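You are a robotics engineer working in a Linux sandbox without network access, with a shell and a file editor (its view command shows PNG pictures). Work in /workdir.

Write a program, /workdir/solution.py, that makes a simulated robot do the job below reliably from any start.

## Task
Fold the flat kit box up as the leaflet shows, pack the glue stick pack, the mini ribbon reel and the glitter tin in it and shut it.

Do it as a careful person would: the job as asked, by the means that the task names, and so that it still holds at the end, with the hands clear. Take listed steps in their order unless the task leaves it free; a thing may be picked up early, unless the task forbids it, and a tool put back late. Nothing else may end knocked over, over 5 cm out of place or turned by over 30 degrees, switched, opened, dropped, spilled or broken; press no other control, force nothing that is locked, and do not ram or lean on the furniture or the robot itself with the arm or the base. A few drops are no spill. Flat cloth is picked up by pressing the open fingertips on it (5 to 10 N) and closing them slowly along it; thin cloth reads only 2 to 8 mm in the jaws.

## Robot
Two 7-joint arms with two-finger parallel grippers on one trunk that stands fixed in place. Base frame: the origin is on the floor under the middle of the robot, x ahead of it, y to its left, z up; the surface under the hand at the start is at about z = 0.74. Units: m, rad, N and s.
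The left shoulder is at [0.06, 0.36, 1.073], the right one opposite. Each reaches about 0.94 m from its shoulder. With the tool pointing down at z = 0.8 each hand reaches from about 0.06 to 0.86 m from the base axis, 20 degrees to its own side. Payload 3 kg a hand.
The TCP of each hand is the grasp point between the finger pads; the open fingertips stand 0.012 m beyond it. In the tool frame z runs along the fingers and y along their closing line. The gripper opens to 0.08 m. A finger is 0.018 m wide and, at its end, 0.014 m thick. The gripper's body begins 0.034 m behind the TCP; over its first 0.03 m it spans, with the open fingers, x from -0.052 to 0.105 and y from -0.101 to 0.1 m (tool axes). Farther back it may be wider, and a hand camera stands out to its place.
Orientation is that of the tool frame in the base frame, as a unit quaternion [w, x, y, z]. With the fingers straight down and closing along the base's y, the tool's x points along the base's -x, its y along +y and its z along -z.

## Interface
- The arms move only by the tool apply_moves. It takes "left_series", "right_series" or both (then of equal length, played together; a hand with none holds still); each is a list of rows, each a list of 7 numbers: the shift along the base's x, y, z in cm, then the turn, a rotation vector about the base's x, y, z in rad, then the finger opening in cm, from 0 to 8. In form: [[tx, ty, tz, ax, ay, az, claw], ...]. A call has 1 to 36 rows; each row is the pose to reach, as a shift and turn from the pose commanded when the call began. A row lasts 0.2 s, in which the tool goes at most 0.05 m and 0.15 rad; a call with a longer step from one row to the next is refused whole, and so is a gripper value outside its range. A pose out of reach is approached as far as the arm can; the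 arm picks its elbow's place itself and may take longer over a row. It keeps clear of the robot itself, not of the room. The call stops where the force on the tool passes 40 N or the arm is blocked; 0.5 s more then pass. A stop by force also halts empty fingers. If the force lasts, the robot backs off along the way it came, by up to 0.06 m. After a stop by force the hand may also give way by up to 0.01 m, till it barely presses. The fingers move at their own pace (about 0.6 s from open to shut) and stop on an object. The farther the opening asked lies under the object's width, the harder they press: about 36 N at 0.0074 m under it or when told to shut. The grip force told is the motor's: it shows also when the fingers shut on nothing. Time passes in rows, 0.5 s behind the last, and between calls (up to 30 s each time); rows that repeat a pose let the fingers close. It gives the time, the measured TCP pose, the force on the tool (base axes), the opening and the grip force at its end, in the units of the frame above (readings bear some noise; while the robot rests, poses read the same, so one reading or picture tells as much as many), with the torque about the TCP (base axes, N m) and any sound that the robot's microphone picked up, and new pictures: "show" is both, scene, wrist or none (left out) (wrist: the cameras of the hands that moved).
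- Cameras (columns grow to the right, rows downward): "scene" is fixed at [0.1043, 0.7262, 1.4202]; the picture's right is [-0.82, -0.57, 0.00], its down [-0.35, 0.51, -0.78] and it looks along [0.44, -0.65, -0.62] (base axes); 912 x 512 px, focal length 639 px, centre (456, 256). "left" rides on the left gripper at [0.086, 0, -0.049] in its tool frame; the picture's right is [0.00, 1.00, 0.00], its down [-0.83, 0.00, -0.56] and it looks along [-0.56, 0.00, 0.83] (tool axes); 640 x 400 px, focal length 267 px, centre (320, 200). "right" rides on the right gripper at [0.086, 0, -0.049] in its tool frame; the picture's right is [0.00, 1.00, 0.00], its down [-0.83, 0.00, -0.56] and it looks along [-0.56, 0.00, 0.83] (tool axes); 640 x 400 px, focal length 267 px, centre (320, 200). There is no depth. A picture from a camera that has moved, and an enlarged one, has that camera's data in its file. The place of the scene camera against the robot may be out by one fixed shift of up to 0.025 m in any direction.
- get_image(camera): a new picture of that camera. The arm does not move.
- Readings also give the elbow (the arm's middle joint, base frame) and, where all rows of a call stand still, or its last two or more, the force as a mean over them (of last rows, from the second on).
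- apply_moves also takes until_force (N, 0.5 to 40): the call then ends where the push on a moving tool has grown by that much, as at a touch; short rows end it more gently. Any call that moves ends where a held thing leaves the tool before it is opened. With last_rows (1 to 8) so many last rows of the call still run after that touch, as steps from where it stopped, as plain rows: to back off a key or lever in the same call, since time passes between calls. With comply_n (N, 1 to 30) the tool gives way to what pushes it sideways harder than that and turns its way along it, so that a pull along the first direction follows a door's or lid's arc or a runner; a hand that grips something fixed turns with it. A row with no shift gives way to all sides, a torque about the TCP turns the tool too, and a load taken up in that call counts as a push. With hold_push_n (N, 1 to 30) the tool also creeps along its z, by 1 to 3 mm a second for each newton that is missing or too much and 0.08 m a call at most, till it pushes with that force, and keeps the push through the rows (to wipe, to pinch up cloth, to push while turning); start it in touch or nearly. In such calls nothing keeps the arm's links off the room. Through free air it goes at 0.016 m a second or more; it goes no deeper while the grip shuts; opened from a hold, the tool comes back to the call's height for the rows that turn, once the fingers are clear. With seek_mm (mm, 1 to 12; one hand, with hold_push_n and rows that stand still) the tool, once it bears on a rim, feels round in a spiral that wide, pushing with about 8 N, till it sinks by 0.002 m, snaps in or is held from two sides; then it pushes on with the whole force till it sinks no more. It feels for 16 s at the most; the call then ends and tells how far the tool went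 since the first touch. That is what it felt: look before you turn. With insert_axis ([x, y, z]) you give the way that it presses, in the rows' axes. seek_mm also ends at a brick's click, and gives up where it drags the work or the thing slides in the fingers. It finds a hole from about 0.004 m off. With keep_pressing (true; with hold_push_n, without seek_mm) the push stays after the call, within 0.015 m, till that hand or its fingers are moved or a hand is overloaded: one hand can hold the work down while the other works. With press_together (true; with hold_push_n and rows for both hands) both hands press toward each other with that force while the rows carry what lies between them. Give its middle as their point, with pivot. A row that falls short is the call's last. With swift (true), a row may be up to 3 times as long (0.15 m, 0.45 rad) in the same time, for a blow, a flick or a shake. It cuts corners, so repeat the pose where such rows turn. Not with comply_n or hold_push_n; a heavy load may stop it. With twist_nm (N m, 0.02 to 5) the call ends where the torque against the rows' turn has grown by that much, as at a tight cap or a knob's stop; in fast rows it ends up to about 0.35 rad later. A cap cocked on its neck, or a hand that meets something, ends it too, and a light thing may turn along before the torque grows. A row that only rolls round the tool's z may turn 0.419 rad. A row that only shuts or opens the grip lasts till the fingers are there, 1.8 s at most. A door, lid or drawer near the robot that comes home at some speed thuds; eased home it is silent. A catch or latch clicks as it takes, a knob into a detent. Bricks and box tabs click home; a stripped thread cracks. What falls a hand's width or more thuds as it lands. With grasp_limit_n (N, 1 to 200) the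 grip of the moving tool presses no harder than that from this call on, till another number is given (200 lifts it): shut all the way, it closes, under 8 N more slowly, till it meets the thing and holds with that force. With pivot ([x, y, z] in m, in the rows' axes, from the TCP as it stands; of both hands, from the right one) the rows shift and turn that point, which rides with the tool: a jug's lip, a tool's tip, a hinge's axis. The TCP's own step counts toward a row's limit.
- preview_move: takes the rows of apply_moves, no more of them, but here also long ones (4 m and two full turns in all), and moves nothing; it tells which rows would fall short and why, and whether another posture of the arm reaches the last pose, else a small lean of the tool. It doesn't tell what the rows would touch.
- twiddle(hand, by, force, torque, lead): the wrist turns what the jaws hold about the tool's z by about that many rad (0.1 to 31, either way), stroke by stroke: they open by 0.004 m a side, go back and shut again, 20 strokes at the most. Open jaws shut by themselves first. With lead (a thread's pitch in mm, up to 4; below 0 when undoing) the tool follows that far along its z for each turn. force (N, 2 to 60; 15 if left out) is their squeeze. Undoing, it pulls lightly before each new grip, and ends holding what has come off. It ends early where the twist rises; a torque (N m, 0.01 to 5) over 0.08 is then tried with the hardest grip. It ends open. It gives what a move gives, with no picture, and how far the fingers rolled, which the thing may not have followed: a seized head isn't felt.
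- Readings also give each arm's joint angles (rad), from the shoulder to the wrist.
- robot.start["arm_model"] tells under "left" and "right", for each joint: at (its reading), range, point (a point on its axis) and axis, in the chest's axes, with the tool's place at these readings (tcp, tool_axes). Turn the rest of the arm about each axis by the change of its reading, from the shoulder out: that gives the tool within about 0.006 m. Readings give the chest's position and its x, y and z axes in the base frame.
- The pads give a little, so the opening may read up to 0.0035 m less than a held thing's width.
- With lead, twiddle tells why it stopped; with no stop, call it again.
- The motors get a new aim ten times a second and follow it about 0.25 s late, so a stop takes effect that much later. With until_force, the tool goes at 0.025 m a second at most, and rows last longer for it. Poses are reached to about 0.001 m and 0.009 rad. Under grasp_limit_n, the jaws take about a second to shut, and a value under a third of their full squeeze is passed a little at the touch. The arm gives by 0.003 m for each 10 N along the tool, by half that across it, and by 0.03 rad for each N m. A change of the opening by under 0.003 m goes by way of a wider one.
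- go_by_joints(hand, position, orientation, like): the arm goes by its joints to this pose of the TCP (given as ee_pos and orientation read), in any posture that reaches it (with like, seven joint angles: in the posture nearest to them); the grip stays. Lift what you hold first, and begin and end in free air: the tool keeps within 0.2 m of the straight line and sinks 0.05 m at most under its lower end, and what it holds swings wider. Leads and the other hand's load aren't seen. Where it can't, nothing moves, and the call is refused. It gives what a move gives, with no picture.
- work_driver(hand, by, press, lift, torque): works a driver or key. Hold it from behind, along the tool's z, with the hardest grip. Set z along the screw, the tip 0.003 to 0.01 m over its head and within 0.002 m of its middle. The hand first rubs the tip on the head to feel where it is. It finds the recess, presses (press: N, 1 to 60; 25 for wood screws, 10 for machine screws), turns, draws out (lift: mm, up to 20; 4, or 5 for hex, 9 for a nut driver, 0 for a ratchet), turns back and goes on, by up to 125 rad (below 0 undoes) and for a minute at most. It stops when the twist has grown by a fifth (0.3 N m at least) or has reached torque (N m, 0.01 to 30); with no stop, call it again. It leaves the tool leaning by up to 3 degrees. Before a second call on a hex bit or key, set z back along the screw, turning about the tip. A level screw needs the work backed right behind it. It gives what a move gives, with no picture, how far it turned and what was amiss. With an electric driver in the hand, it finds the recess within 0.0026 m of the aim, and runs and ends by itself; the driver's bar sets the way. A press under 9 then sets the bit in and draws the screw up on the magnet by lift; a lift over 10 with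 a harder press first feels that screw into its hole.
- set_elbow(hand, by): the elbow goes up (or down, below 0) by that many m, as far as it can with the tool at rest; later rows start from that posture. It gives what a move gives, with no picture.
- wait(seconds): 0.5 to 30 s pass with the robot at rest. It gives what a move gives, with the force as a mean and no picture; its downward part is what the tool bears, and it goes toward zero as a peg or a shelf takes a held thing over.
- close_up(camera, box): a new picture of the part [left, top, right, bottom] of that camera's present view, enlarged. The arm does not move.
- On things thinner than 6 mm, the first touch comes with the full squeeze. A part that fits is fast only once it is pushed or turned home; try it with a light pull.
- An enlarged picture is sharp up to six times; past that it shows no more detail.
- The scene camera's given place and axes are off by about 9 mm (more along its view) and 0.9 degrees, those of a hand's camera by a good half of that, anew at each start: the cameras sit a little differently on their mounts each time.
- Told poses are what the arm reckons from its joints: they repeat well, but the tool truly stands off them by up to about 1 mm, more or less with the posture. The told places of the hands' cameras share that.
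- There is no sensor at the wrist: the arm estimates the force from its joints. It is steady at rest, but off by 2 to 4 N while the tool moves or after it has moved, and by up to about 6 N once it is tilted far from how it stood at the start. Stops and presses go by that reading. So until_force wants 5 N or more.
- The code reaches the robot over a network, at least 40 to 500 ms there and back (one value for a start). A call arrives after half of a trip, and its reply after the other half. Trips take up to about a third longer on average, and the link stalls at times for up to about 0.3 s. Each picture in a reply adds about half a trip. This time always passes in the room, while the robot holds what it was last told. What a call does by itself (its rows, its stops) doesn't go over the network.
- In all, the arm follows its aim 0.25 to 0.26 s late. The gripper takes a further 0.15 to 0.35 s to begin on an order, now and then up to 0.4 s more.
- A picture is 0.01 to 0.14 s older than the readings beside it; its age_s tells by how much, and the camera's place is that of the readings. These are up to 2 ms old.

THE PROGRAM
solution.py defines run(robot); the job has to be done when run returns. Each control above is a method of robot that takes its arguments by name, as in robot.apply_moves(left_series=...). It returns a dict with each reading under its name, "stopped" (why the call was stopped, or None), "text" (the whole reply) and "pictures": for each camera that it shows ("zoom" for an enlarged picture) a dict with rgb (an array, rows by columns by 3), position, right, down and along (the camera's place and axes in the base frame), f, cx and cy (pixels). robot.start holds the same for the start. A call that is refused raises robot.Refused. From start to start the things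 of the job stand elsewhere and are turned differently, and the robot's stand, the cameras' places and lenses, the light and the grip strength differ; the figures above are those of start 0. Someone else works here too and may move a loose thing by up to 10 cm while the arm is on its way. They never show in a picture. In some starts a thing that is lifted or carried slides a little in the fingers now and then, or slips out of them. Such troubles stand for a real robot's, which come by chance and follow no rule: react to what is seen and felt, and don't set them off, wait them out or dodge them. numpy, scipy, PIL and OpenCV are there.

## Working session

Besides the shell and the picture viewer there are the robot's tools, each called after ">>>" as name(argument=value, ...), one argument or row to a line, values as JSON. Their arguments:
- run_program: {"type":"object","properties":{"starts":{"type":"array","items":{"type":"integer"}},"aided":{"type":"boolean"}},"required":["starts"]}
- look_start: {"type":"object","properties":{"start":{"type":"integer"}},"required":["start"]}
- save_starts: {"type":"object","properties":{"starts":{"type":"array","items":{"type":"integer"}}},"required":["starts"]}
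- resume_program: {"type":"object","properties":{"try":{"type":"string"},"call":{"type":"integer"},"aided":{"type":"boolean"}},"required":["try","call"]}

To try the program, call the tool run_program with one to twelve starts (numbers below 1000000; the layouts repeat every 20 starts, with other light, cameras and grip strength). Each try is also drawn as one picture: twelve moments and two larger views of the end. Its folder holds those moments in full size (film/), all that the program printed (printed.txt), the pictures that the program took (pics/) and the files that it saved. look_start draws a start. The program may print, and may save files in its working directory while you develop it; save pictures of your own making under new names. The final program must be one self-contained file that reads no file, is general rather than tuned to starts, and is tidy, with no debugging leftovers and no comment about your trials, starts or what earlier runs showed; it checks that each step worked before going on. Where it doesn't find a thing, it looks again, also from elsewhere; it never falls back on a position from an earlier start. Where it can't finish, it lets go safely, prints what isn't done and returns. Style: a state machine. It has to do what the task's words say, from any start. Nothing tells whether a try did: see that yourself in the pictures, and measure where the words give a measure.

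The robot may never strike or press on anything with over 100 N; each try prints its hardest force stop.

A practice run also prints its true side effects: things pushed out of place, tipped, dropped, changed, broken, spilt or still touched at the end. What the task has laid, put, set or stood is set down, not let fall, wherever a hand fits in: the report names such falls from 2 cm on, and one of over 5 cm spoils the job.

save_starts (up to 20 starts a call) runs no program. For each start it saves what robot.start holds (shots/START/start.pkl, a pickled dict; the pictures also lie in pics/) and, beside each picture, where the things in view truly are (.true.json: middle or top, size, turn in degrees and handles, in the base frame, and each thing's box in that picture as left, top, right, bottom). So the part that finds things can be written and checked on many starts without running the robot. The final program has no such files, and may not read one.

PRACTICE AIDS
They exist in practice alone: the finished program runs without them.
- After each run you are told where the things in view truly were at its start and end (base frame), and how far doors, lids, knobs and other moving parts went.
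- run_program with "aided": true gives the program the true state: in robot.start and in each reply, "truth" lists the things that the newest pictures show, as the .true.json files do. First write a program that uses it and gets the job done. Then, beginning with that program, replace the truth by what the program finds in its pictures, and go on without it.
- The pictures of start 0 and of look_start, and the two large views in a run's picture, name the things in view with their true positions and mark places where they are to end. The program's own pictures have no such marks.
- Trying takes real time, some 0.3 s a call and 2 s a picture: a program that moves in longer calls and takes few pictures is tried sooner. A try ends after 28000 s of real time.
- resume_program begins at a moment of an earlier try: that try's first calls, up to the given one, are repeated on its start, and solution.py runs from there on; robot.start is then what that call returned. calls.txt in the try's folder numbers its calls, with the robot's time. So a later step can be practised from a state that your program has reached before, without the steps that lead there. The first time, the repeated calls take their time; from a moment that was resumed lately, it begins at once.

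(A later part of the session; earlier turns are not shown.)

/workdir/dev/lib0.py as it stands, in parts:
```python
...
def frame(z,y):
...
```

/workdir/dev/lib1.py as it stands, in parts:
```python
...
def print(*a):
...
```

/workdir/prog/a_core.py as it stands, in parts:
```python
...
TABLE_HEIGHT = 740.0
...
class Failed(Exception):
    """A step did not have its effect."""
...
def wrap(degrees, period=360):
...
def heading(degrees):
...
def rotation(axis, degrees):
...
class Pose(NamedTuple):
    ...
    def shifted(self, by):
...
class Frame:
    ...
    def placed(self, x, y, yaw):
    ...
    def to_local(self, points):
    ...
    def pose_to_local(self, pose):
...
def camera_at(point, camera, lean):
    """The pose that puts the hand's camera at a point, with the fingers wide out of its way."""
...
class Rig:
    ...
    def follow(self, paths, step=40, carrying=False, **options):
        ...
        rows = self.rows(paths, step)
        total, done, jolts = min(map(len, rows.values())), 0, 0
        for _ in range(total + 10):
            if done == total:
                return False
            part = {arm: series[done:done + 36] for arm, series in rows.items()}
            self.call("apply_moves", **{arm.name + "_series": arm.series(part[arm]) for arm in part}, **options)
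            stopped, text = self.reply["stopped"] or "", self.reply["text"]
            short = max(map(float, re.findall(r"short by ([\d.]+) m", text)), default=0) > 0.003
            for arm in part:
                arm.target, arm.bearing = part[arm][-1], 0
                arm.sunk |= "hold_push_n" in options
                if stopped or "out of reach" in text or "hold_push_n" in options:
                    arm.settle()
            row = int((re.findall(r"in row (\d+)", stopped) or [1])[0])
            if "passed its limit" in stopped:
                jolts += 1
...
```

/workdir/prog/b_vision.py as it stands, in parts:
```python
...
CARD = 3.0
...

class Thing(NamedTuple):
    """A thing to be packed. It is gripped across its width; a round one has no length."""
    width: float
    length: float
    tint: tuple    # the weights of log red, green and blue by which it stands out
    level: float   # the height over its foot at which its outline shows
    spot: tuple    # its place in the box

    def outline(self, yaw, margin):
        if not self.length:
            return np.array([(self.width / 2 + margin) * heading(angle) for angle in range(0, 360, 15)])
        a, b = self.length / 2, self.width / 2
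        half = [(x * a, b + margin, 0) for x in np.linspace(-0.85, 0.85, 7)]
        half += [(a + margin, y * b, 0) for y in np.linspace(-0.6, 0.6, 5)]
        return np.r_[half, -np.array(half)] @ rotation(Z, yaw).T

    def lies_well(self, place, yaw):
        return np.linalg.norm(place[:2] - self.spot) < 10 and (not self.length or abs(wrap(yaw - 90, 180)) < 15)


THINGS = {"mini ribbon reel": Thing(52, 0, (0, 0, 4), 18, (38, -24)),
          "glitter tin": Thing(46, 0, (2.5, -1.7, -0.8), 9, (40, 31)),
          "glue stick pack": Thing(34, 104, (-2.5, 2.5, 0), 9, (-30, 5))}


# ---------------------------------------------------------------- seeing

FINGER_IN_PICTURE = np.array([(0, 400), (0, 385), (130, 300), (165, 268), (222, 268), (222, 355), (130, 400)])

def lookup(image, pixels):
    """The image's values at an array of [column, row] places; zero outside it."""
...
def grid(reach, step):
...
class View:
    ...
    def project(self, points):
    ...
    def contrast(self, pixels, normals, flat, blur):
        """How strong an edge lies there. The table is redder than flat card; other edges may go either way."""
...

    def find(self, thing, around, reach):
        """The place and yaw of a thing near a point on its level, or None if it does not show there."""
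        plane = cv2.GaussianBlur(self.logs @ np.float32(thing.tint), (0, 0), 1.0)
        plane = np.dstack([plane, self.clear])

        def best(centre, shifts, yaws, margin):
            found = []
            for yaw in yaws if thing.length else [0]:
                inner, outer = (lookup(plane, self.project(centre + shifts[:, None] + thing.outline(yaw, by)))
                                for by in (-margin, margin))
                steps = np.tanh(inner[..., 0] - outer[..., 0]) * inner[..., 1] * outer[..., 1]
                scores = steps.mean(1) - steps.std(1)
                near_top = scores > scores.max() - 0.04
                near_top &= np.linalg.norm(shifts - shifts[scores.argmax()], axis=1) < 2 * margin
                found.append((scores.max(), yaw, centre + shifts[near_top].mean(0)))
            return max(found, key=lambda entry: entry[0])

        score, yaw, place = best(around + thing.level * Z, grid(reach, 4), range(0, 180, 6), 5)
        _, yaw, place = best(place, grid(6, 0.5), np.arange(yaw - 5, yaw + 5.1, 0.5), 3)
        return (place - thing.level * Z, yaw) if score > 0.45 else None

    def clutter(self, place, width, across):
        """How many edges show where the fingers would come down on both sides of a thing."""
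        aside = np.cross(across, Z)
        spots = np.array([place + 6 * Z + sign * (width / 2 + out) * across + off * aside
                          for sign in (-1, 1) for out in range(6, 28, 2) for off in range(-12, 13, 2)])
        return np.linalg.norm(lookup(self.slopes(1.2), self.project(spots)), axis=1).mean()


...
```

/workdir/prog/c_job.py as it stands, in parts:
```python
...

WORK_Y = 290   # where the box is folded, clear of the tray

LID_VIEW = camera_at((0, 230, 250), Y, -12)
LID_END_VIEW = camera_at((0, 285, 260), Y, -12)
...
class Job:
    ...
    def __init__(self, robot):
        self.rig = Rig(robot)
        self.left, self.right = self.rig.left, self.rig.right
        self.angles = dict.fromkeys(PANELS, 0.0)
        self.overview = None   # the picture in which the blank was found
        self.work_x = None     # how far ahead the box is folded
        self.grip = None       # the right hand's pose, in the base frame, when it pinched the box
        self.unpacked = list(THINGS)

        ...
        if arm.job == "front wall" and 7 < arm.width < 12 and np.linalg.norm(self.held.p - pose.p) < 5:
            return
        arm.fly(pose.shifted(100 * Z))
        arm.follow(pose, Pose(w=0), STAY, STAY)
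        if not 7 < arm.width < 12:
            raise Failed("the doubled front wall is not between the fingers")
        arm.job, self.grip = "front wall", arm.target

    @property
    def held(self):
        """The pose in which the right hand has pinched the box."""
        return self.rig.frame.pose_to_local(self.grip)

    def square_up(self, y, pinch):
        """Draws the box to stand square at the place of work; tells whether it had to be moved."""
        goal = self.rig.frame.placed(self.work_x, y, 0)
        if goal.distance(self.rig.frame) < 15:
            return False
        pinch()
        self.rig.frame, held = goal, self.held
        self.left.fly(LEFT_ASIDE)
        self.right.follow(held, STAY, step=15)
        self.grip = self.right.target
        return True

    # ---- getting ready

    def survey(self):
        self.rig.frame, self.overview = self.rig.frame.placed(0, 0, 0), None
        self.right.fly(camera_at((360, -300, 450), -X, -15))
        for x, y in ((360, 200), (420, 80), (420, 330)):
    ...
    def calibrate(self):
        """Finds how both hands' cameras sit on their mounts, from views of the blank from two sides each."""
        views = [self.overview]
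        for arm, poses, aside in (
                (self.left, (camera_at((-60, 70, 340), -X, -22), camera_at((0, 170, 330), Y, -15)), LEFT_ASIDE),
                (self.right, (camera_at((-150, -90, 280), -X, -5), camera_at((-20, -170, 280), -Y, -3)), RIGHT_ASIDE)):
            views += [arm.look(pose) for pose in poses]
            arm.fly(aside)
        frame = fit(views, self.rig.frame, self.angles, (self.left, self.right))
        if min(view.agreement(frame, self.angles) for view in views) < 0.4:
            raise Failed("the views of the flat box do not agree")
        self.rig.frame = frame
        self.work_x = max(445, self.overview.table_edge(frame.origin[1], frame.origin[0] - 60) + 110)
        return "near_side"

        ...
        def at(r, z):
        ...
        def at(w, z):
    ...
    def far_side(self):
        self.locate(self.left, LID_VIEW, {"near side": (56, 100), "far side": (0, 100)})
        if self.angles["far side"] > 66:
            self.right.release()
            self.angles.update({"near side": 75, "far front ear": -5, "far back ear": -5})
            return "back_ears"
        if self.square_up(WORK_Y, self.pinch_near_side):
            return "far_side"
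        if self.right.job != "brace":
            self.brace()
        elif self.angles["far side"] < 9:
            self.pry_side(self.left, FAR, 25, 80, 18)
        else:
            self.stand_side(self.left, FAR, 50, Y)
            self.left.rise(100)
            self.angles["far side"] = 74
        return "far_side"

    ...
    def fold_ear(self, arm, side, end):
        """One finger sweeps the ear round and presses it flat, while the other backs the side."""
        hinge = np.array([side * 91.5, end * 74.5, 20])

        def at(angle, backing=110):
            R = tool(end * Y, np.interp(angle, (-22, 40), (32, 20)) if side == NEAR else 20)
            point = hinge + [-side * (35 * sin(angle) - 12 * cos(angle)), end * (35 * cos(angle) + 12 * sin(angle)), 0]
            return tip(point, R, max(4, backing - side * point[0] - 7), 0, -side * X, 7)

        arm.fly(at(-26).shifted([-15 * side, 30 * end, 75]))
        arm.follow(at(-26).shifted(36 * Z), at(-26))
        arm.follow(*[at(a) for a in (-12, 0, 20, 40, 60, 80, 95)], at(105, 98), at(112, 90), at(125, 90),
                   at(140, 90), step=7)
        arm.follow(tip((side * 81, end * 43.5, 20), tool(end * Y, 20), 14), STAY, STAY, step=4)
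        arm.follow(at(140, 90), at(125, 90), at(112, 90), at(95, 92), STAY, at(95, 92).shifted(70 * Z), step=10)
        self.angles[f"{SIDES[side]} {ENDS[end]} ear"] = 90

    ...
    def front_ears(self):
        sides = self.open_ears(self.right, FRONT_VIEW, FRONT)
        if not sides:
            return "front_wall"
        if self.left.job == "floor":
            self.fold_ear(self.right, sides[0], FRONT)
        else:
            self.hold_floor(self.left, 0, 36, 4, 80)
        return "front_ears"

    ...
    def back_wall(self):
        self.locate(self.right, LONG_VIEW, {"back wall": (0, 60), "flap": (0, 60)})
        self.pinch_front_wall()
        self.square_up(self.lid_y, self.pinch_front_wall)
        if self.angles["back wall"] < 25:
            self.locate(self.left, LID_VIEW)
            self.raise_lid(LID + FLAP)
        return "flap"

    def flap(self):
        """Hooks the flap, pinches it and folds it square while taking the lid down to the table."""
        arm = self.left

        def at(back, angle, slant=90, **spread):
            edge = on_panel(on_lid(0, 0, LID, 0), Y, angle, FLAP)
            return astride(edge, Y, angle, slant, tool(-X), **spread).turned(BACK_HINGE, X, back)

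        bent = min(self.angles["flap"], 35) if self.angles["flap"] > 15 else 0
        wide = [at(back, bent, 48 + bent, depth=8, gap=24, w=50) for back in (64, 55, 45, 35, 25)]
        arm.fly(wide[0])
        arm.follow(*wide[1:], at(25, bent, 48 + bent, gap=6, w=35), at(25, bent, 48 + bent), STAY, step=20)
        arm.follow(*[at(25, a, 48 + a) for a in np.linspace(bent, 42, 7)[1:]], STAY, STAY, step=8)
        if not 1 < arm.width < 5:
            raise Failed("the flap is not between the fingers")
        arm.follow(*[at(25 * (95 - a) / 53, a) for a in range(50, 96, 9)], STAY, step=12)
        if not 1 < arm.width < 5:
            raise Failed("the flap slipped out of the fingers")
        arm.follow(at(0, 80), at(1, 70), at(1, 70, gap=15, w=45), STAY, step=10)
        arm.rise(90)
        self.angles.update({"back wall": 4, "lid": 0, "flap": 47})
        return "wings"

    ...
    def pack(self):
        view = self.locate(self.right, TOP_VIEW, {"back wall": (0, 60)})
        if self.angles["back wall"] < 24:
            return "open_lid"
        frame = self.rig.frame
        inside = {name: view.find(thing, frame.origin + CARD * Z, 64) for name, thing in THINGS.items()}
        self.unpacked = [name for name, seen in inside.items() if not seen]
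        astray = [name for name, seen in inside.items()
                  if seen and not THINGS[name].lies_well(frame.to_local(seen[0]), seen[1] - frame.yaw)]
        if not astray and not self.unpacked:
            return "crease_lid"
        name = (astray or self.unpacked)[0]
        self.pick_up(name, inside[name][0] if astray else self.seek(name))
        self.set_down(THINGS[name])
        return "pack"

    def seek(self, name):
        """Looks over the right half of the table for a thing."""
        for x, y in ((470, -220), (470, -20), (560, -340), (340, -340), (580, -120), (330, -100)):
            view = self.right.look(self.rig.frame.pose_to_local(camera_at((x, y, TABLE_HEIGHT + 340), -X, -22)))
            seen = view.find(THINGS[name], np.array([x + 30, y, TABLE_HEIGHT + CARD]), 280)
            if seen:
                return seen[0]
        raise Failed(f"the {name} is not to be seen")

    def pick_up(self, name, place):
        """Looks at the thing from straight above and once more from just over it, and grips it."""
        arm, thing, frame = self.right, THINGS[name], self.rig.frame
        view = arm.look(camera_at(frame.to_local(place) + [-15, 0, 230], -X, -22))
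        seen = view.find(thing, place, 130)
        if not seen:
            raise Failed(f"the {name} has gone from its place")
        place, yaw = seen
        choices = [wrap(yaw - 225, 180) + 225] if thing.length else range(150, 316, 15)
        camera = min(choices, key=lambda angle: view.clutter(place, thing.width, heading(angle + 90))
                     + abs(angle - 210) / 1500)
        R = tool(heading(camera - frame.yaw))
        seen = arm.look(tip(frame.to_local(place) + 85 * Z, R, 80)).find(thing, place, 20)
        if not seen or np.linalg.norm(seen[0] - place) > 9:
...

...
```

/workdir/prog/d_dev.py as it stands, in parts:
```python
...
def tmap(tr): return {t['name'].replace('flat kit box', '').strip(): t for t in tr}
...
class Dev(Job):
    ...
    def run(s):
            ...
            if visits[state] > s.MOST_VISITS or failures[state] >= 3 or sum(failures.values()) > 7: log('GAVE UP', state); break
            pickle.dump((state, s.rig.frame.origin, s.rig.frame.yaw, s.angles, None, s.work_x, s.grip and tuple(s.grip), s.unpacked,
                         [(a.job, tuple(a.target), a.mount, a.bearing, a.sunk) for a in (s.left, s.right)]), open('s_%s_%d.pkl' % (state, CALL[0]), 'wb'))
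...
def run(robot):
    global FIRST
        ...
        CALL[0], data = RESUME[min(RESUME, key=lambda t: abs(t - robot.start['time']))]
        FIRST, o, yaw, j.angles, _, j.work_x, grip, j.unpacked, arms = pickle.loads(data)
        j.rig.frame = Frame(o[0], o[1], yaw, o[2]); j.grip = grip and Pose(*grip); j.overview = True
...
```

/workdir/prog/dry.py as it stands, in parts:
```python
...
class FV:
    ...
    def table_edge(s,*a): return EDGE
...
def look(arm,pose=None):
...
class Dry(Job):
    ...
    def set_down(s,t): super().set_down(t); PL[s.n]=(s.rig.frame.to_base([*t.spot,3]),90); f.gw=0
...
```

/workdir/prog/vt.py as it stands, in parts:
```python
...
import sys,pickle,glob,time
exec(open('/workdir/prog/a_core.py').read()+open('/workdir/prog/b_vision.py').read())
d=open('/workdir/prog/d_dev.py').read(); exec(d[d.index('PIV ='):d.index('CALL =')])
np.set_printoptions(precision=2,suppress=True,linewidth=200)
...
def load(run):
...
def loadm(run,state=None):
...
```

View /tmp/a.png

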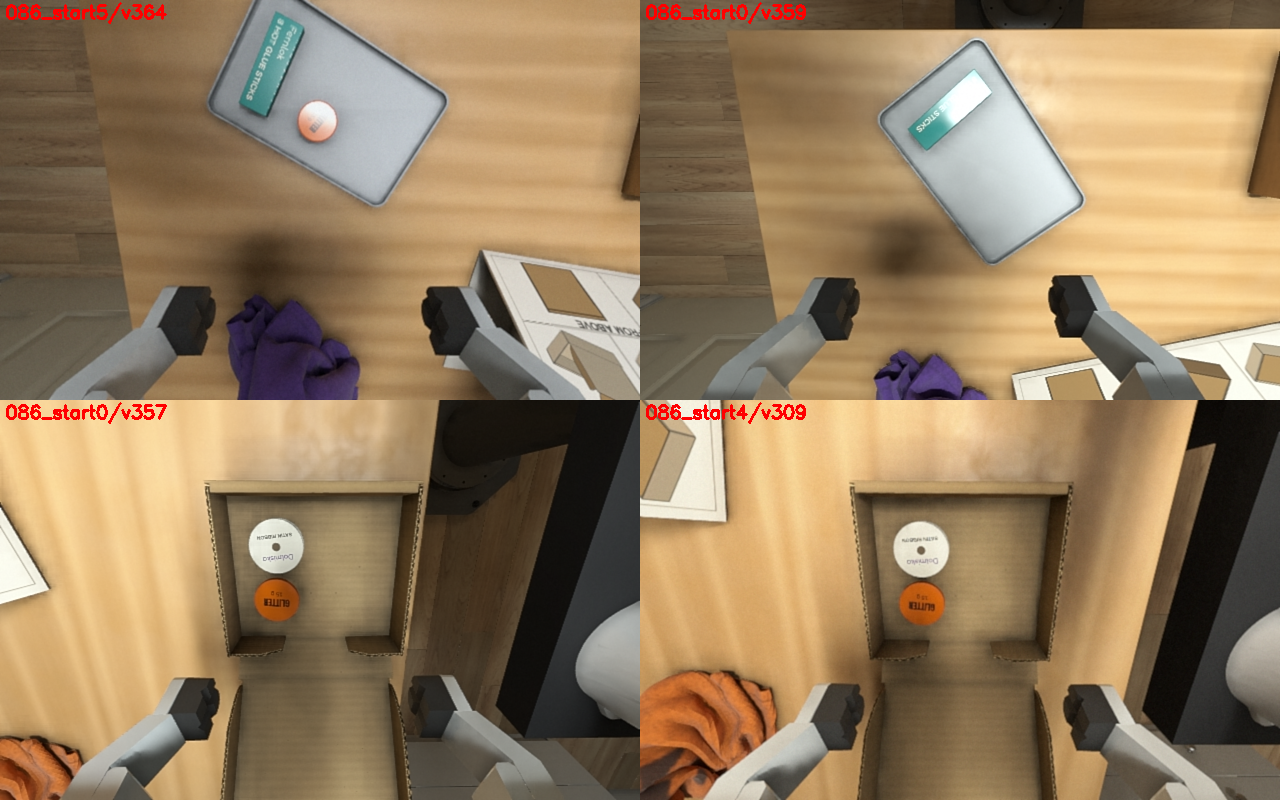

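```bash
cd /workdir; cp prog/b_vision.py /tmp/b_vision.bak; python3 - <<'E'
import re
p='prog/b_vision.py'; s=open(p).read()
a=s.index('class Thing(NamedTuple):'); b=s.index('# ---------------------------------------------------------------- seeing')
s=s[:a]+'''class Thing(NamedTuple):
    """A thing to be packed. It is gripped across its width; a round one has no length."""
    width: float
    length: float
    height: float
    tint: tuple   # its colour is where log red, green and blue, weighted so, sum to more than the last number
    spot: tuple   # its place in the box

    def outline(self, yaw):
        """Points round its top's edge, from its top's middle, and the edge's direction at each."""
        if not self.length:
            outward = np.array([heading(angle) for angle in range(0, 360, 15)])
            return self.width / 2 * outward, np.cross(Z, outward)
        a, b = self.length / 2, self.width / 2
        half = [(x * a, b, 0) for x in np.linspace(-0.85, 0.85, 7)] + [(a, y * b, 0) for y in np.linspace(-0.6, 0.6, 5)]
        along = 7 * [X] + 5 * [Y]
        return np.r_[half, -np.array(half)] @ rotation(Z, yaw).T, np.array(2 * along) @ rotation(Z, yaw).T

    def lies_well(self, place, yaw):
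        return np.linalg.norm(place[:2] - self.spot) < 10 and (not self.length or abs(wrap(yaw - 90, 180)) < 15)


THINGS = {"mini ribbon reel": Thing(52, 0, 18, (-1, 0, 1, -0.35), (38, -24)),
          "glitter tin": Thing(46, 0, 18, (1, -1, 0, 0.45), (40, 31)),
          "glue stick pack": Thing(34, 104, 17, (-1, 1, 0, 0.25), (-30, 5))}


'''+s[b:]
a=s.index('    def find(self, thing'); b=s.index('    def clutter(')
s=s[:a]+'''    def find(self, thing, around, reach):
        """The place and yaw of a thing near a point on its level, or None if it does not show there.

        Glare and shadows spoil the colour in part, so it is the outline that places a thing.
        """
        paint = self.clear * (self.logs @ np.float32(thing.tint[:3]) > thing.tint[3])

        def best(centres, yaws, blur):
            found = []
            for yaw in yaws if thing.length else [0]:
                rim, along = thing.outline(yaw)
                pixels, ahead, inside = (self.project(centres[:, None] + points) for points in (rim, rim + along, 0.75 * rim))
                normals = (ahead - pixels)[..., ::-1] * [1, -1]
                normals /= np.linalg.norm(normals, axis=-1, keepdims=True) + 1e-9
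                edges = np.tanh(self.contrast(pixels, normals, False, blur) / SC)
                scores = (edges.mean(1) - SD * edges.std(1)) * np.minimum(4 * lookup(paint, inside).mean((1, 2)), 1)
                found += [(scores[k], yaw, centres[k]) for k in np.argsort(-scores)[:NB]]
            return sorted(found, key=lambda entry: -entry[0])[:NB]

        centres = around + thing.height * Z + grid(reach, 3)
        centres = centres[lookup(cv2.GaussianBlur(paint, (0, 0), 15), self.project(centres))[:, 0] > 0.02][:32000]
        if len(centres) == 0:
            return None
        score, yaw, place = max((best(place + grid(5, 0.5), np.arange(yaw - 5, yaw + 5.1), 1.2)[0]
                                 for _, yaw, place in best(centres, range(0, 180, 6), BL)), key=lambda entry: entry[0])
        return (place - thing.height * Z, yaw, score)

'''+s[b:]
open(p,'w').write(s)
E
cat > /tmp/t8.py <<'E'
exec(open('/workdir/prog/vt.py').read())
SC,SD,NB,BL=map(float,sys.argv[1:5]); NB=int(NB)
vs=[v for r in sorted(glob.glob('runs/086*')) for v in loadm(r,('pack',))]
seen=set(); res={}
for v in vs:
    key=(v.tag.split('/')[0],tuple((v.told_place/8).round()),tuple(sorted((n,round(v.T[n]['centre'][0],2)) for n in THINGS if n in v.T)))
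    if key in seen: continue
    seen.add(key); h=v.told_place[2]-740; box=np.linalg.norm((v.told_place-v.prior.origin)[:2])<70
    kind='box' if box else 'seek' if h>300 else 'nadir' if h>200 else 'hover'
    for n,th in THINGS.items():
        t=np.array(v.T[n]['centre'])*1000 if n in v.T else None
        if box: around,reach=np.r_[v.prior.origin[:2],743],64
        elif kind=='seek': around,reach=np.r_[v.told_place[:2]+[30,0],743],260
        elif t is None: continue
        else: around,reach=np.r_[t[:2]+[5,-4],743],130 if kind=='nadir' else 20
        t0=time.time(); r=v.find(th,around,reach); dt=time.time()-t0
        vis=t is not None and np.abs(t-around)[:2].max()<reach and lookup(v.clear,v.project(np.r_[t[:2],761]+th.outline(v.T[n]['yaw'])[0])).mean()>.9
        e=np.linalg.norm((r[0]-t)[:2]) if t is not None and r else 999
        if e<12 and not vis: continue
        res.setdefault((n[:6],kind,'ok' if e<12 else 'MISS' if vis else 'absent'),[]).append((round(float(r[2]),2) if r else 0,round(float(e),1),round(abs(wrap(r[1]-v.T[n]['yaw'],180)),1) if th.length and e<12 else 0,v.tag[9:],dt))
for k in sorted(res):
    L=sorted(res[k]); a=np.array([x[:3] for x in L])
    print(k,len(L),'score %.2f..%.2f'%(a[0,0],a[-1,0]),('err mean %.1f max %.1f yaw %.1f'%(a[:,1].mean(),a[:,1].max(),a[:,2].max()),L[0][3]) if k[2]=='ok' else [x[3] for x in L[-3:]],'t%.1f'%max(x[4] for x in L))
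E
python3 /tmp/t8.py 1 0.5 3 2.2
```

```text
('glitte', 'box', 'absent') 19 score 0.00..0.04 ['11/v313', '11/v294', '9/v374'] t0.0
('glitte', 'box', 'ok') 7 score 1.00..1.00 ('err mean 1.5 max 2.3 yaw 0.0', '5/v380') t0.0
('glitte', 'hover', 'ok') 15 score 0.81..1.00 ('err mean 1.5 max 3.5 yaw 0.0', '9/v361') t0.0
('glitte', 'nadir', 'absent') 5 score 0.00..0.00 ['4/v313', '5/v401', '8/v339'] t0.0
('glitte', 'nadir', 'ok') 16 score 0.95..1.00 ('err mean 1.6 max 3.0 yaw 0.0', '13/v348') t0.0
('glitte', 'seek', 'MISS') 2 score 0.11..0.26 ['5/v348', '5/v364'] t0.0
('glitte', 'seek', 'absent') 8 score 0.00..0.34 ['8/v337', '4/v311', '8/v354'] t0.0
('glitte', 'seek', 'ok') 13 score 0.92..1.00 ('err mean 1.7 max 3.4 yaw 0.0', '12/v309') t0.1
('glue s', 'box', 'absent') 26 score 0.00..0.00 ['8/v352', '9/v355', '9/v374'] t0.0
('glue s', 'hover', 'absent') 14 score 0.00..0.56 ['4/v298', '5/v370', '0/v347'] t0.1
('glue s', 'hover', 'ok') 1 score 0.86..0.86 ('err mean 0.5 max 0.5 yaw 0.0', '8/v325') t0.1
('glue s', 'nadir', 'absent') 2 score 0.00..0.57 ['12/v330', '8/v288'] t0.3
('glue s', 'nadir', 'ok') 17 score 0.94..1.00 ('err mean 1.6 max 2.9 yaw 1.0', '0/v363') t0.3
('glue s', 'seek', 'ok') 23 score 0.90..1.00 ('err mean 2.5 max 5.2 yaw 2.0', '0/v343') t0.4
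('mini r', 'box', 'absent') 15 score 0.00..0.02 ['3/v281', '5/v346', '9/v374'] t0.0
('mini r', 'box', 'ok') 11 score 0.99..1.00 ('err mean 1.4 max 1.9 yaw 0.0', '4/v292') t0.0
('mini r', 'hover', 'absent') 2 score 0.00..0.00 ['4/v298', '8/v325'] t0.0
('mini r', 'hover', 'ok') 14 score 0.68..0.99 ('err mean 1.3 max 2.5 yaw 0.0', '12/v313') t0.0
('mini r', 'nadir', 'absent') 7 score 0.00..0.00 ['5/v401', '8/v323', '8/v339'] t0.0
('mini r', 'nadir', 'ok') 12 score 0.89..0.98 ('err mean 1.0 max 2.1 yaw 0.0', '12/v330') t0.1
('mini r', 'seek', 'absent') 11 score 0.31..0.82 ['8/v321', '4/v294', '5/v364'] t0.1
('mini r', 'seek', 'ok') 13 score 0.83..0.99 ('err mean 1.2 max 2.6 yaw 0.0', '0/v327') t0.1
```

```bash
cd /workdir; python3 - <<'E'
p='prog/b_vision.py'; s=open(p).read()
s=s.replace('''    height: float
    tint''','''    height: float
    hole: float
    tint''')
s=s.replace('''            outward = np.array([heading(angle) for angle in range(0, 360, 15)])
            return self.width / 2 * outward, np.cross(Z, outward)
''','''            rim = np.array([size / 2 * heading(angle) for size, step in ((self.width, 15), (self.hole, 45)) if size
                            for angle in range(0, 360, step)])
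            return rim, np.cross(Z, rim) / 10
''')
s=s.replace("Thing(52, 0, 18, ","Thing(52, 0, 18, 8.5, ").replace("Thing(46, 0, 18, ","Thing(46, 0, 18, 0, ").replace("Thing(34, 104, 17, ","Thing(34, 104, 17, 0, ")
open(p,'w').write(s)
E
python3 /tmp/t8.py 1 0.5 4 2.2 | grep mini; grep -n -B6 -A3 "FAILED" runs/086_start5/log.txt | head -50 | cut -c1-170;  grep -n -B3 -A2 "FAILED" runs/086_start0/log.txt | head -14 | cut -c1-220
```

```text
('mini r', 'box', 'absent') 15 score 0.00..0.01 ['9/v355', '3/v281', '5/v346'] t0.0
('mini r', 'box', 'ok') 11 score 0.99..1.00 ('err mean 1.4 max 1.9 yaw 0.0', '4/v292') t0.0
('mini r', 'hover', 'absent') 2 score 0.00..0.00 ['4/v298', '8/v325'] t0.0
('mini r', 'hover', 'ok') 14 score 0.74..0.99 ('err mean 1.3 max 2.5 yaw 0.0', '12/v313') t0.0
('mini r', 'nadir', 'absent') 7 score 0.00..0.00 ['5/v401', '8/v323', '8/v339'] t0.0
('mini r', 'nadir', 'ok') 12 score 0.91..0.99 ('err mean 1.0 max 2.1 yaw 0.0', '12/v330') t0.1
('mini r', 'seek', 'absent') 11 score 0.25..0.51 ['8/v321', '4/v294', '5/v364'] t0.2
('mini r', 'seek', 'ok') 13 score 0.86..0.99 ('err mean 1.2 max 2.4 yaw 0.0', '0/v327') t0.2
18- + 101 t=182.4
19- + 109 t=200.9
20- + 118 t=225.2
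21-front_ears 125 t=235.6
22- + 132 t=247.3
23-   stop 137 row 3 (right): the force on the tool passed its limit at 40 N (the rea
24:FAILED 139 a move was cut short (stopped in row 3 (right hand): the force on the tool passed its limit at 40 N (the readings are from after the stop))
25-  at [-0.  -0.8  1. ] L=75 R=74 lf=-9 rf=-5 lb=89 rb=90 w79.6/4.0
26-front_ears 152 t=272.2
27- + 159 t=284.3
28-   stop 164 row 3 (right): the force on the tool passed its limit at 40 N (the rea
29:FAILED 166 a move was cut short (stopped in row 3 (right hand): the force on the tool passed its limit at 40 N (the readings are from after the stop))
30-  at [-0.7 -1.   1. ] L=75 R=74 lf=-9 rf=-3 lb=89 rb=90 w79.4/4.0
31-front_ears 179 t=309.0
32- + 186 t=321.3
--
56-  loc 346  B=35/28
57- + 359 t=676.9
58-  find 364 glit MISSED
59-  find 370 glit err [4.6 2.5]
60- + 377 t=708.2
61-  find 384 glue MISSED
62:FAILED 384 the glue stick pack has gone from its place
63-  at [-0.1  0.6  1. ] R=89 lb=89 rb=90 B=35 Lid=4 lw=88 rw=90 fl=46 w79.4/79.9
64-pack 395 t=731.6
65-  find 401 glue MISSED
66:FAILED 401 the glue stick pack has gone from its place
67-  at [-0.   0.7  1. ] L=89 lb=89 rb=90 B=35 Lid=4 lw=88 rw=90 fl=46 w79.4/79.9
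68-pack 412 t=754.6
69-  find 418 glue MISSED
70:FAILED 418 the glue stick pack has gone from its place
71-  at [-0.   0.6  1. ] R=89 lb=89 rb=90 B=35 Lid=4 lw=88 rw=90 fl=46 w79.4/79.9
72-GAVE UP pack
73-  END pack [-0.   0.6  1. ] L=89 R=89 lb=89 F=89 T=80 I=99 Lid=4 lw=88 rw=90 fl=46 w79.4/79.9
23- + 132 t=278.1
24- + 140 t=299.9
25-   short 147 right hand out of reach, approached as far as the arm can: row 14 (row 14: the arm would meet the other arm; short by 0.005 m and 0.0 rad)
26:FAILED 147 a move was cut short (out of reach)
27-  at [1.4 1.5 1. ] L=88 R=76 lf=88 rf=91 lb=89 rb=91 w80.1/46.9
28-front_ears 160 t=332.6
--
30- + 169 t=348.2
31-   short 175 right hand out of reach, approached as far as the arm can: row 19 (row 19: the arm would meet the other arm; short by 0.003 m and 0.0 rad)
32-   short 176 right hand out of reach, approached as far as the arm can: row 1 (row 1: the arm would meet the other arm; short by 0.004 m and 0.0 rad)
33:FAILED 176 a move was cut short (out of reach)
34-  at [0.9 1.  1. ] L=90 R=76 lf=135 rf=91 lb=89 rb=91 w80.1/21.4
35-front_ears 189 t=382.2
--
```

```bash
cd /workdir; ls runs/086_start5 | grep -v "pkl" ; sed -n 133,139p runs/086_start5/calls.txt | cut -c1-330; python3 - <<'E'
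import json,glob
for s in range(20):
    f=glob.glob(f'shots/{s}/*scene.true.json') or glob.glob(f'shots/{s}/pics/*scene.true.json')
    if not f: print(s,'none'); continue
    d=json.load(open(f[0])); d=d if isinstance(d,list) else d.get('things',d)
    print(s,[(t['name'][:9],t['centre'],t['size'],t['yaw']) for t in d if 'leaf' in t['name']], open('prog/edges.txt').read()[:0])
E
cat prog/edges.txt | cut -c1-600
```

```text
calls.txt
film
film.png
log.txt
pics
printed.txt
solution.py
133 248.2 s go_by_joints
134 248.3 s get_image
135 250.9 s go_by_joints
136 252.6 s apply_moves
137 254.0 s apply_moves
138 255.3 s apply_moves
139 256.9 s apply_moves
0 [('box leafl', [0.874, 0.09, 0.873], [0.42, 0.193, 0.265], -77.0)] 
1 [('box leafl', [0.797, 0.219, 0.873], [0.42, 0.193, 0.265], -96.0)] 
2 [] 
3 [('box leafl', [0.786, 0.303, 0.873], [0.42, 0.193, 0.265], -74.0)] 
4 [('box leafl', [0.721, -0.016, 0.873], [0.42, 0.193, 0.265], -103.0)] 
5 [('box leafl', [0.738, 0.194, 0.873], [0.42, 0.193, 0.265], -100.0)] 
6 [('box leafl', [0.797, 0.138, 0.873], [0.42, 0.193, 0.265], -84.0)] 
7 [] 
8 [] 
9 [] 
10 [('box leafl', [0.786, 0.277, 0.873], [0.42, 0.193, 0.265], -89.0)] 
11 [] 
12 [('box leafl', [0.737, 0.092, 0.873], [0.42, 0.193, 0.265], -90.0)] 
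13 [] 
14 [] 
15 [] 
16 [] 
17 [] 
18 [] 
19 [('box leafl', [0.734, 0.27, 0.873], [0.42, 0.193, 0.265], -91.0)] 
EDGES={(576, 163): 344, (463, 198): 276, (544, 270): 280, (448, 187): 252, (465, 21): 248, (431, 222): 228, (409, 144): 212, (587, 119): 348, (389, 140): 212, (578, 288): 390, (451, 236): 240, (486, 48): 280, (407, 204): 220, (499, 187): 328, (627, 156): 388, (462, 210): 260, (566, 186): 384, (489, 244): 320, (531, 182): 296, (423, 216): 232}
```

```bash
cd /workdir; cat > /tmp/t9.py <<'E'
exec(open('/workdir/prog/vt.py').read())
import json
for r in sorted(glob.glob('runs/086*')):
    last=None;o=[]
    for f in sorted(glob.glob(r+'/v*.pkl')):
        d=pickle.load(open(f,'rb')); T=tmap(d['truth'] or [])
        t=[T[k] for k in T if 'leaf' in k]
        if t and (t[0]['centre'],t[0]['yaw'])!=last: last=(t[0]['centre'],t[0]['yaw']); o.append((f[-7:-4],d['state'],last))
    print(r[9:],o)
for s in range(20):
    L=[t for f in glob.glob(f'shots/{s}/*.true.json')+glob.glob(f'shots/{s}/pics/*.true.json') for d in [json.load(open(f))] for t in (d if isinstance(d,list) else d.get('things',d))]
    t=[t for t in L if 'leaf' in t['name']]
    if t:
        t=t[0]; c=np.array(t['centre'])*1000; a=heading(t['yaw']); n=np.cross(Z,a); p=[c-96.5*n+k*210*a for k in(1,-1)]
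        print(s,[tuple(q[:2].round().astype(int).tolist()) for q in p],end='; ')
E
python3 /tmp/t9.py; ls runs/086_start5/pics | sed -n 1,400p | grep -E "^1[345]" | tr '\n' ' '
```

```text
start0 [('171', 'front_ears', ([0.874, 0.09, 0.873], -77.0))]
start11 [('012', 'calibrate', ([0.766, 0.022, 0.873], -98.0))]
start12 [('309', 'pack', ([0.74, 0.092, 0.873], -90.0))]
start13 []
start14 []
start3 []
start4 [('005', 'calibrate', ([0.721, -0.016, 0.873], -103.0))]
start5 [('154', 'front_ears', ([0.74, 0.194, 0.873], -100.0)), ('181', 'front_ears', ([0.741, 0.194, 0.873], -100.0))]
start8 [('286', 'pack', ([0.787, 0.055, 0.873], -101.0))]
start9 [('378', 'pack', ([0.881, 0.257, 0.873], -79.0))]
0 [(827, -136), (733, 273)]; 1 [(679, 20), (723, 438)]; 3 [(751, 75), (635, 478)]; 4 [(580, -199), (674, 210)]; 5 [(606, 4), (679, 418)]; 6 [(723, -81), (679, 337)]; 10 [(693, 65), (686, 485)]; 12 [(640, -118), (640, 302)]; 19 [(634, 62), (641, 482)]; 140_left.json 140_left.png 150_left.json 150_left.png 157_right.json 157_right.png 
```

```bash
cd /workdir; python3 - <<'E'
def sub(p,pairs):
    s=open(p).read()
    for a,b in pairs:
        assert a in s,a
        s=s.replace(a,b)
    open(p,'w').write(s)
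sub('prog/b_vision.py',[("blur) / SC)","blur))"),("SD * edges","0.5 * edges"),("[:NB]","[:4]"),(", BL))",", 2.2))"),
 ("return (place - thing.height * Z, yaw, score)","return (place - thing.height * Z, yaw) if score > 0.6 else None")])
sub('prog/a_core.py',[("default=0) > 0.003","default=0) > 0.006")])
sub('prog/c_job.py',[
("        self.work_x = max(445, self.overview.table_edge(frame.origin[1], frame.origin[0] - 60) + 110)\n",
 "        edge = self.overview.table_edge(frame.origin[1], frame.origin[0] - 60)\n        self.work_x = float(np.clip(445, edge + 110, max(edge + 170, 410)))\n"),
("at(95, 92).shifted(70 * Z)","at(95, 92).shifted([0, 20 * end, 70])"),
("self.left, 0, 36, 4, 80","self.left, 0, 40, 4, 80"),
('''        if not 1 < arm.width < 5:
            raise Failed("the flap is not''','''        if not 1 < arm.width < 10:
            raise Failed("the flap is not'''),
('''        if not 1 < arm.width < 5:
            raise Failed("the flap slipped''','''        if not 1 < arm.width < 10:
            raise Failed("the flap slipped'''),
('''        if not 1 < arm.width < 5:
            raise Failed("the wing is not''','''        if not 1 < arm.width < 10:
            raise Failed("the wing is not'''),
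('''        inside = {name: view.find(thing, frame.origin + CARD * Z, 64) for name, thing in THINGS.items()}
''','''        floor = frame.origin + CARD * Z
        inside = {name: view.find(thing, floor, 64) for name, thing in THINGS.items()}
        for name, seen in inside.items():
            if not seen and name not in self.unpacked:
                inside[name] = self.find(name, [(camera_at((-40, 0, 230), -Y, -22), floor)], 64)
'''),
('''        self.set_down(THINGS[name])
        return "pack"
''','''        self.set_down(THINGS[name])
        self.unpacked = [other for other in self.unpacked if other != name]
        return "pack"

    def find(self, name, looks, reach):
        """Looks for a thing from one pose after the other, each with the place to search around."""
        for pose, around in looks:
            seen = self.right.look(pose).find(THINGS[name], around, reach)
            if seen:
                return seen
        return None
'''),
('''        for x, y in ((470, -220), (470, -20), (560, -340), (340, -340), (580, -120), (330, -100)):
            view = self.right.look(self.rig.frame.pose_to_local(camera_at((x, y, TABLE_HEIGHT + 340), -X, -22)))
            seen = view.find(THINGS[name], np.array([x + 30, y, TABLE_HEIGHT + CARD]), 280)
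            if seen:
                return seen[0]
        raise Failed(f"the {name} is not to be seen")
''','''        places = [np.array([x, y, TABLE_HEIGHT + CARD])
                  for x, y in ((500, -220), (500, -20), (590, -340), (370, -340), (610, -120), (360, -100))]
        seen = self.find(name, [(self.rig.frame.pose_to_local(camera_at(place + [-30, 0, 340], -X, -22)), place)
                                for place in places], 260)
        if not seen:
            raise Failed(f"the {name} is not to be seen")
        return seen[0]
'''),
('''        view = arm.look(camera_at(frame.to_local(place) + [-15, 0, 230], -X, -22))
        seen = view.find(thing, place, 130)
        if not seen:
''','''        for aside in ([-15, 0, 230], [25, -60, 230]):
            view = arm.look(camera_at(frame.to_local(place) + aside, -X, -22))
            seen = view.find(thing, place, 130)
            if seen:
                break
        else:
'''),
])
E
python3 prog/dry.py done 4 5 19 2>&1 | tail -8; cat prog/dry.py | head -40; cat dev/L
```

```text
4 (465, 21, 2) done 35 back_ears/l:e13,m0.05@1,el2.39 wings/l:e1,m0.05@4,el2.37 wings/r:e0,m0.05@7,el0.98 pack/r:e0,m0.15@4,el0.69 crease_lid/r:e0,m0.58@4,el0.69 inspect/r:e0,m0.58@4,el0.69
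5 (431, 222, 6) done 35 back_ears/l:e13,m0.05@1,el2.39 wings/l:e1,m0.05@4,el2.37 wings/r:e0,m0.05@7,el0.98 pack/r:e0,m0.05@3,el0.69 crease_lid/r:e0,m0.58@4,el0.69 inspect/r:e0,m0.58@4,el0.69
19 (423, 216, -9) done 35 back_ears/l:e13,m0.05@1,el2.39 wings/l:e1,m0.05@4,el2.37 wings/r:e0,m0.05@7,el0.98 pack/r:e0,m0.31@4,el0.69 crease_lid/r:e0,m0.58@4,el0.69 inspect/r:e0,m0.58@4,el0.69
"""offline reach check: python3 prog/dry.py edge WORK_Y LID_Y PACK_Y"""
import sys,pickle
src=''.join(open('/workdir/prog/'+f).read() for f in('a_core.py','b_vision.py','c_job.py'))
log=lambda *a:0
exec(src)
START=pickle.load(open('/workdir/shots/1/start.pkl','rb'))
class Fake:
    Refused=KeyError
    def __init__(s):
        s.start=START; s.r=dict(START); s.r['stopped']=None; s.r['text']=''; s.k={h:Kinematics(START,h) for h in('left','right')}; s.q={}; s.rep={}; s.state=''
        s.P={h:(np.array(START[h+'_ee_pos'])*1000,Rotation.from_quat(np.roll(START[h+'_orientation'],-1)).as_matrix()) for h in s.k}
    def put(s,h,p,R,fly=False,chk=True):
        k=s.k[h]; s.P[h]=(p,R); s.r[h+'_ee_pos']=p/1000; s.r[h+'_orientation']=np.roll(Rotation.from_matrix(R).as_quat(),1)
        if not chk: return
        if fly: q=k.posture(Pose(p,R,0))
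        else:
            q0=s.q[h]
            def mis(q):
                a,b,sw=k.forward(q); return np.r_[(a-p)/10,20*rotation_vector(b@R.T),.1*(sw-.17),.05*(q-q0)]
            q=least_squares(mis,q0,bounds=(k.range[:,0]+.05,k.range[:,1]-.05),max_nfev=15).x
        s.q[h]=q; a,b,sw=k.forward(q); e=np.linalg.norm(a-p)+200*np.linalg.norm(rotation_vector(b@R.T))
        m=np.minimum(q-k.range[:,0],k.range[:,1]-q); key=(s.state,h[0]); o=s.rep.get(key,(0,9,0,9))
        s.rep[key]=(max(o[0],e),min(o[1],m.min()),m.argmin()+1 if m.min()<o[1] else o[2],min(o[3],q[3]))
    def go_by_joints(s,hand,position,orientation,like):
        s.put(hand,np.array(position)*1000,Rotation.from_quat(np.roll(orientation,-1)).as_matrix(),True); return s.r
    def apply_moves(s,**k):
        s.r['stopped']=None; s.r['text']='heard: click'
        for h in('left','right'):
            rows=k.get(h+'_series')
            if not rows: continue
            if k.get('until_force',8)!=8: rows=rows[:max(1,len(rows)//2)]; s.r['stopped']='touch'
            p,R=s.P[h]
            for i,r in enumerate(rows): s.put(h,p+np.array(r[:3])*10,Rotation.from_rotvec(r[3:6]).as_matrix()@R,chk=i%6==5 or i==len(rows)-1)
            w=rows[-1][6]/100
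            if h=='right' and s.state=='pack': w=max(w,s.gw/1000)
            s.r[h+'_gripper_width']=max(w,.009 if h=='right' and s.state not in('near_side','far_side','back_ears') else .0025)
            s.r[h+'_contact_force']=[-9 if h=='right' else 9,0,0]
        return s.r
    def get_image(s,camera): return s.r
import json,glob
#!/bin/bash
# dev/L [n runs] [width]
cd /workdir; for d in $(dev/last ${1:-1}); do echo "=== $d"; cut -c1-${2:-200} ${d}log.txt | sed -E 's/ (lf|rf|lb|rb)=(89|9[0-3]) / /g; s/\[ +/[/g; s/ t=[0-9.]+//; s/ +/ /g; s/ heard://' | awk '/^FAIL|^GAVE|^CRASH/{printf "\n!%s",$0;next}/^ /{printf "%s;",$0;next}{printf " #%s:",$0}END{print ""}'; done
```

```bash
cd /workdir; for w in 420 428; do sed -i -E "s/self.work_x = float.*/self.work_x = float(np.clip(445, edge + 110, max(edge + 170, $w)))/" prog/c_job.py; python3 prog/dry.py done 4 2>&1 | tail -8; done; tail -30 prog/dry.py | cut -c1-200 | grep -n "e<\|e>\|print"
```

```text
4 (465, 21, 2) done 35 back_ears/l:e3,m0.05@1,el2.36 wings/l:e0,m0.08@4,el2.34 wings/r:e0,m0.05@7,el0.89 pack/r:e0,m0.15@4,el0.49 crease_lid/r:e0,m0.40@4,el0.50 inspect/r:e0,m0.39@4,el0.49
4 (465, 21, 2) done 35 back_ears/l:e1,m0.08@4,el2.33 wings/l:e0,m0.10@4,el2.31 wings/r:e0,m0.05@7,el0.81 pack/r:e3,m0.15@4,el0.47 crease_lid/r:e3,m0.36@4,el0.47 inspect/r:e3,m0.36@4,el0.47
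30:    print(i,POSE,st,n,' '.join(f'{k[0]}/{k[1]}:e{v[0]:.0f},m{v[1]:.2f}@{v[2]},el{v[3]:.2f}' for k,v in f.rep.items() if v[0]>1 or v[1]<.14 or v[3]<.75),flush=True)
```

```bash
cd /workdir; python3 - <<'E'
import re
def sub(p,pairs):
    s=open(p).read()
    for a,b in pairs:
        assert a in s,a
        s=s.replace(a,b)
    open(p,'w').write(s)
sub('prog/c_job.py',[
("WORK_Y = 290   # where the box is folded, clear of the tray\n\n",""),
("        self.work_x = None     # how far ahead the box is folded\n","        self.edge = None       # the x of the table's front edge\n"),
("        edge = self.overview.table_edge(frame.origin[1], frame.origin[0] - 60)\n        self.work_x = float(np.clip(445, edge + 110, max(edge + 170, 428)))\n",
 "        self.edge = self.overview.table_edge(frame.origin[1], frame.origin[0] - 60)\n"),
('''    def square_up(self, y, pinch):
        """Draws the box to stand square at the place of work; tells whether it had to be moved."""
        goal = self.rig.frame.placed(self.work_x, y, 0)
''','''    @property
    def place_for_walls(self):
        """Well on the table and clear of the tray, with room for the hands short of the leaflet."""
        return max(428, min(445, self.edge + 170), self.edge + 110), 290

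    @property
    def place_for_lid(self):
        """Here the lid's end is well within the left hand's reach."""
        x = max(445, self.edge + 110)
        return x, 705 - x

    def square_up(self, place, pinch):
        """Draws the box to stand square at a place; tells whether it had to be moved."""
        goal = self.rig.frame.placed(*place, 0)
'''),
('''    @property
    def lid_y(self):
        """Where the box stands while the left hand works on the lid, which then is well within its reach."""
        return 705 - self.work_x

''',''),
("square_up(WORK_Y,","square_up(self.place_for_walls,"),("square_up(self.lid_y,","square_up(self.place_for_lid,"),
])
sub('prog/d_dev.py',[("s.work_x","s.edge"),("j.work_x","j.edge")])
E
grep -n "work_x\|WORK_Y\|lid_y" prog/*.py; python3 prog/dry.py done 4 0 1 9 2>&1 | tail -8; prog/mk -
```

```text
prog/dry.py:1:"""offline reach check: python3 prog/dry.py edge WORK_Y LID_Y PACK_Y"""
4 (465, 21, 2) done 35 back_ears/l:e1,m0.08@4,el2.33 wings/l:e0,m0.11@4,el2.30 wings/r:e0,m0.05@7,el0.93
0 (576, 163, -14) done 35 wings/l:e0,m0.12@4,el2.29 wings/r:e0,m0.05@7,el0.93
1 (463, 198, -1) done 35 wings/l:e0,m0.11@4,el2.30 wings/r:e0,m0.05@7,el0.93
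9 (578, 288, 3) done 35 wings/r:e0,m0.05@7,el0.85
```

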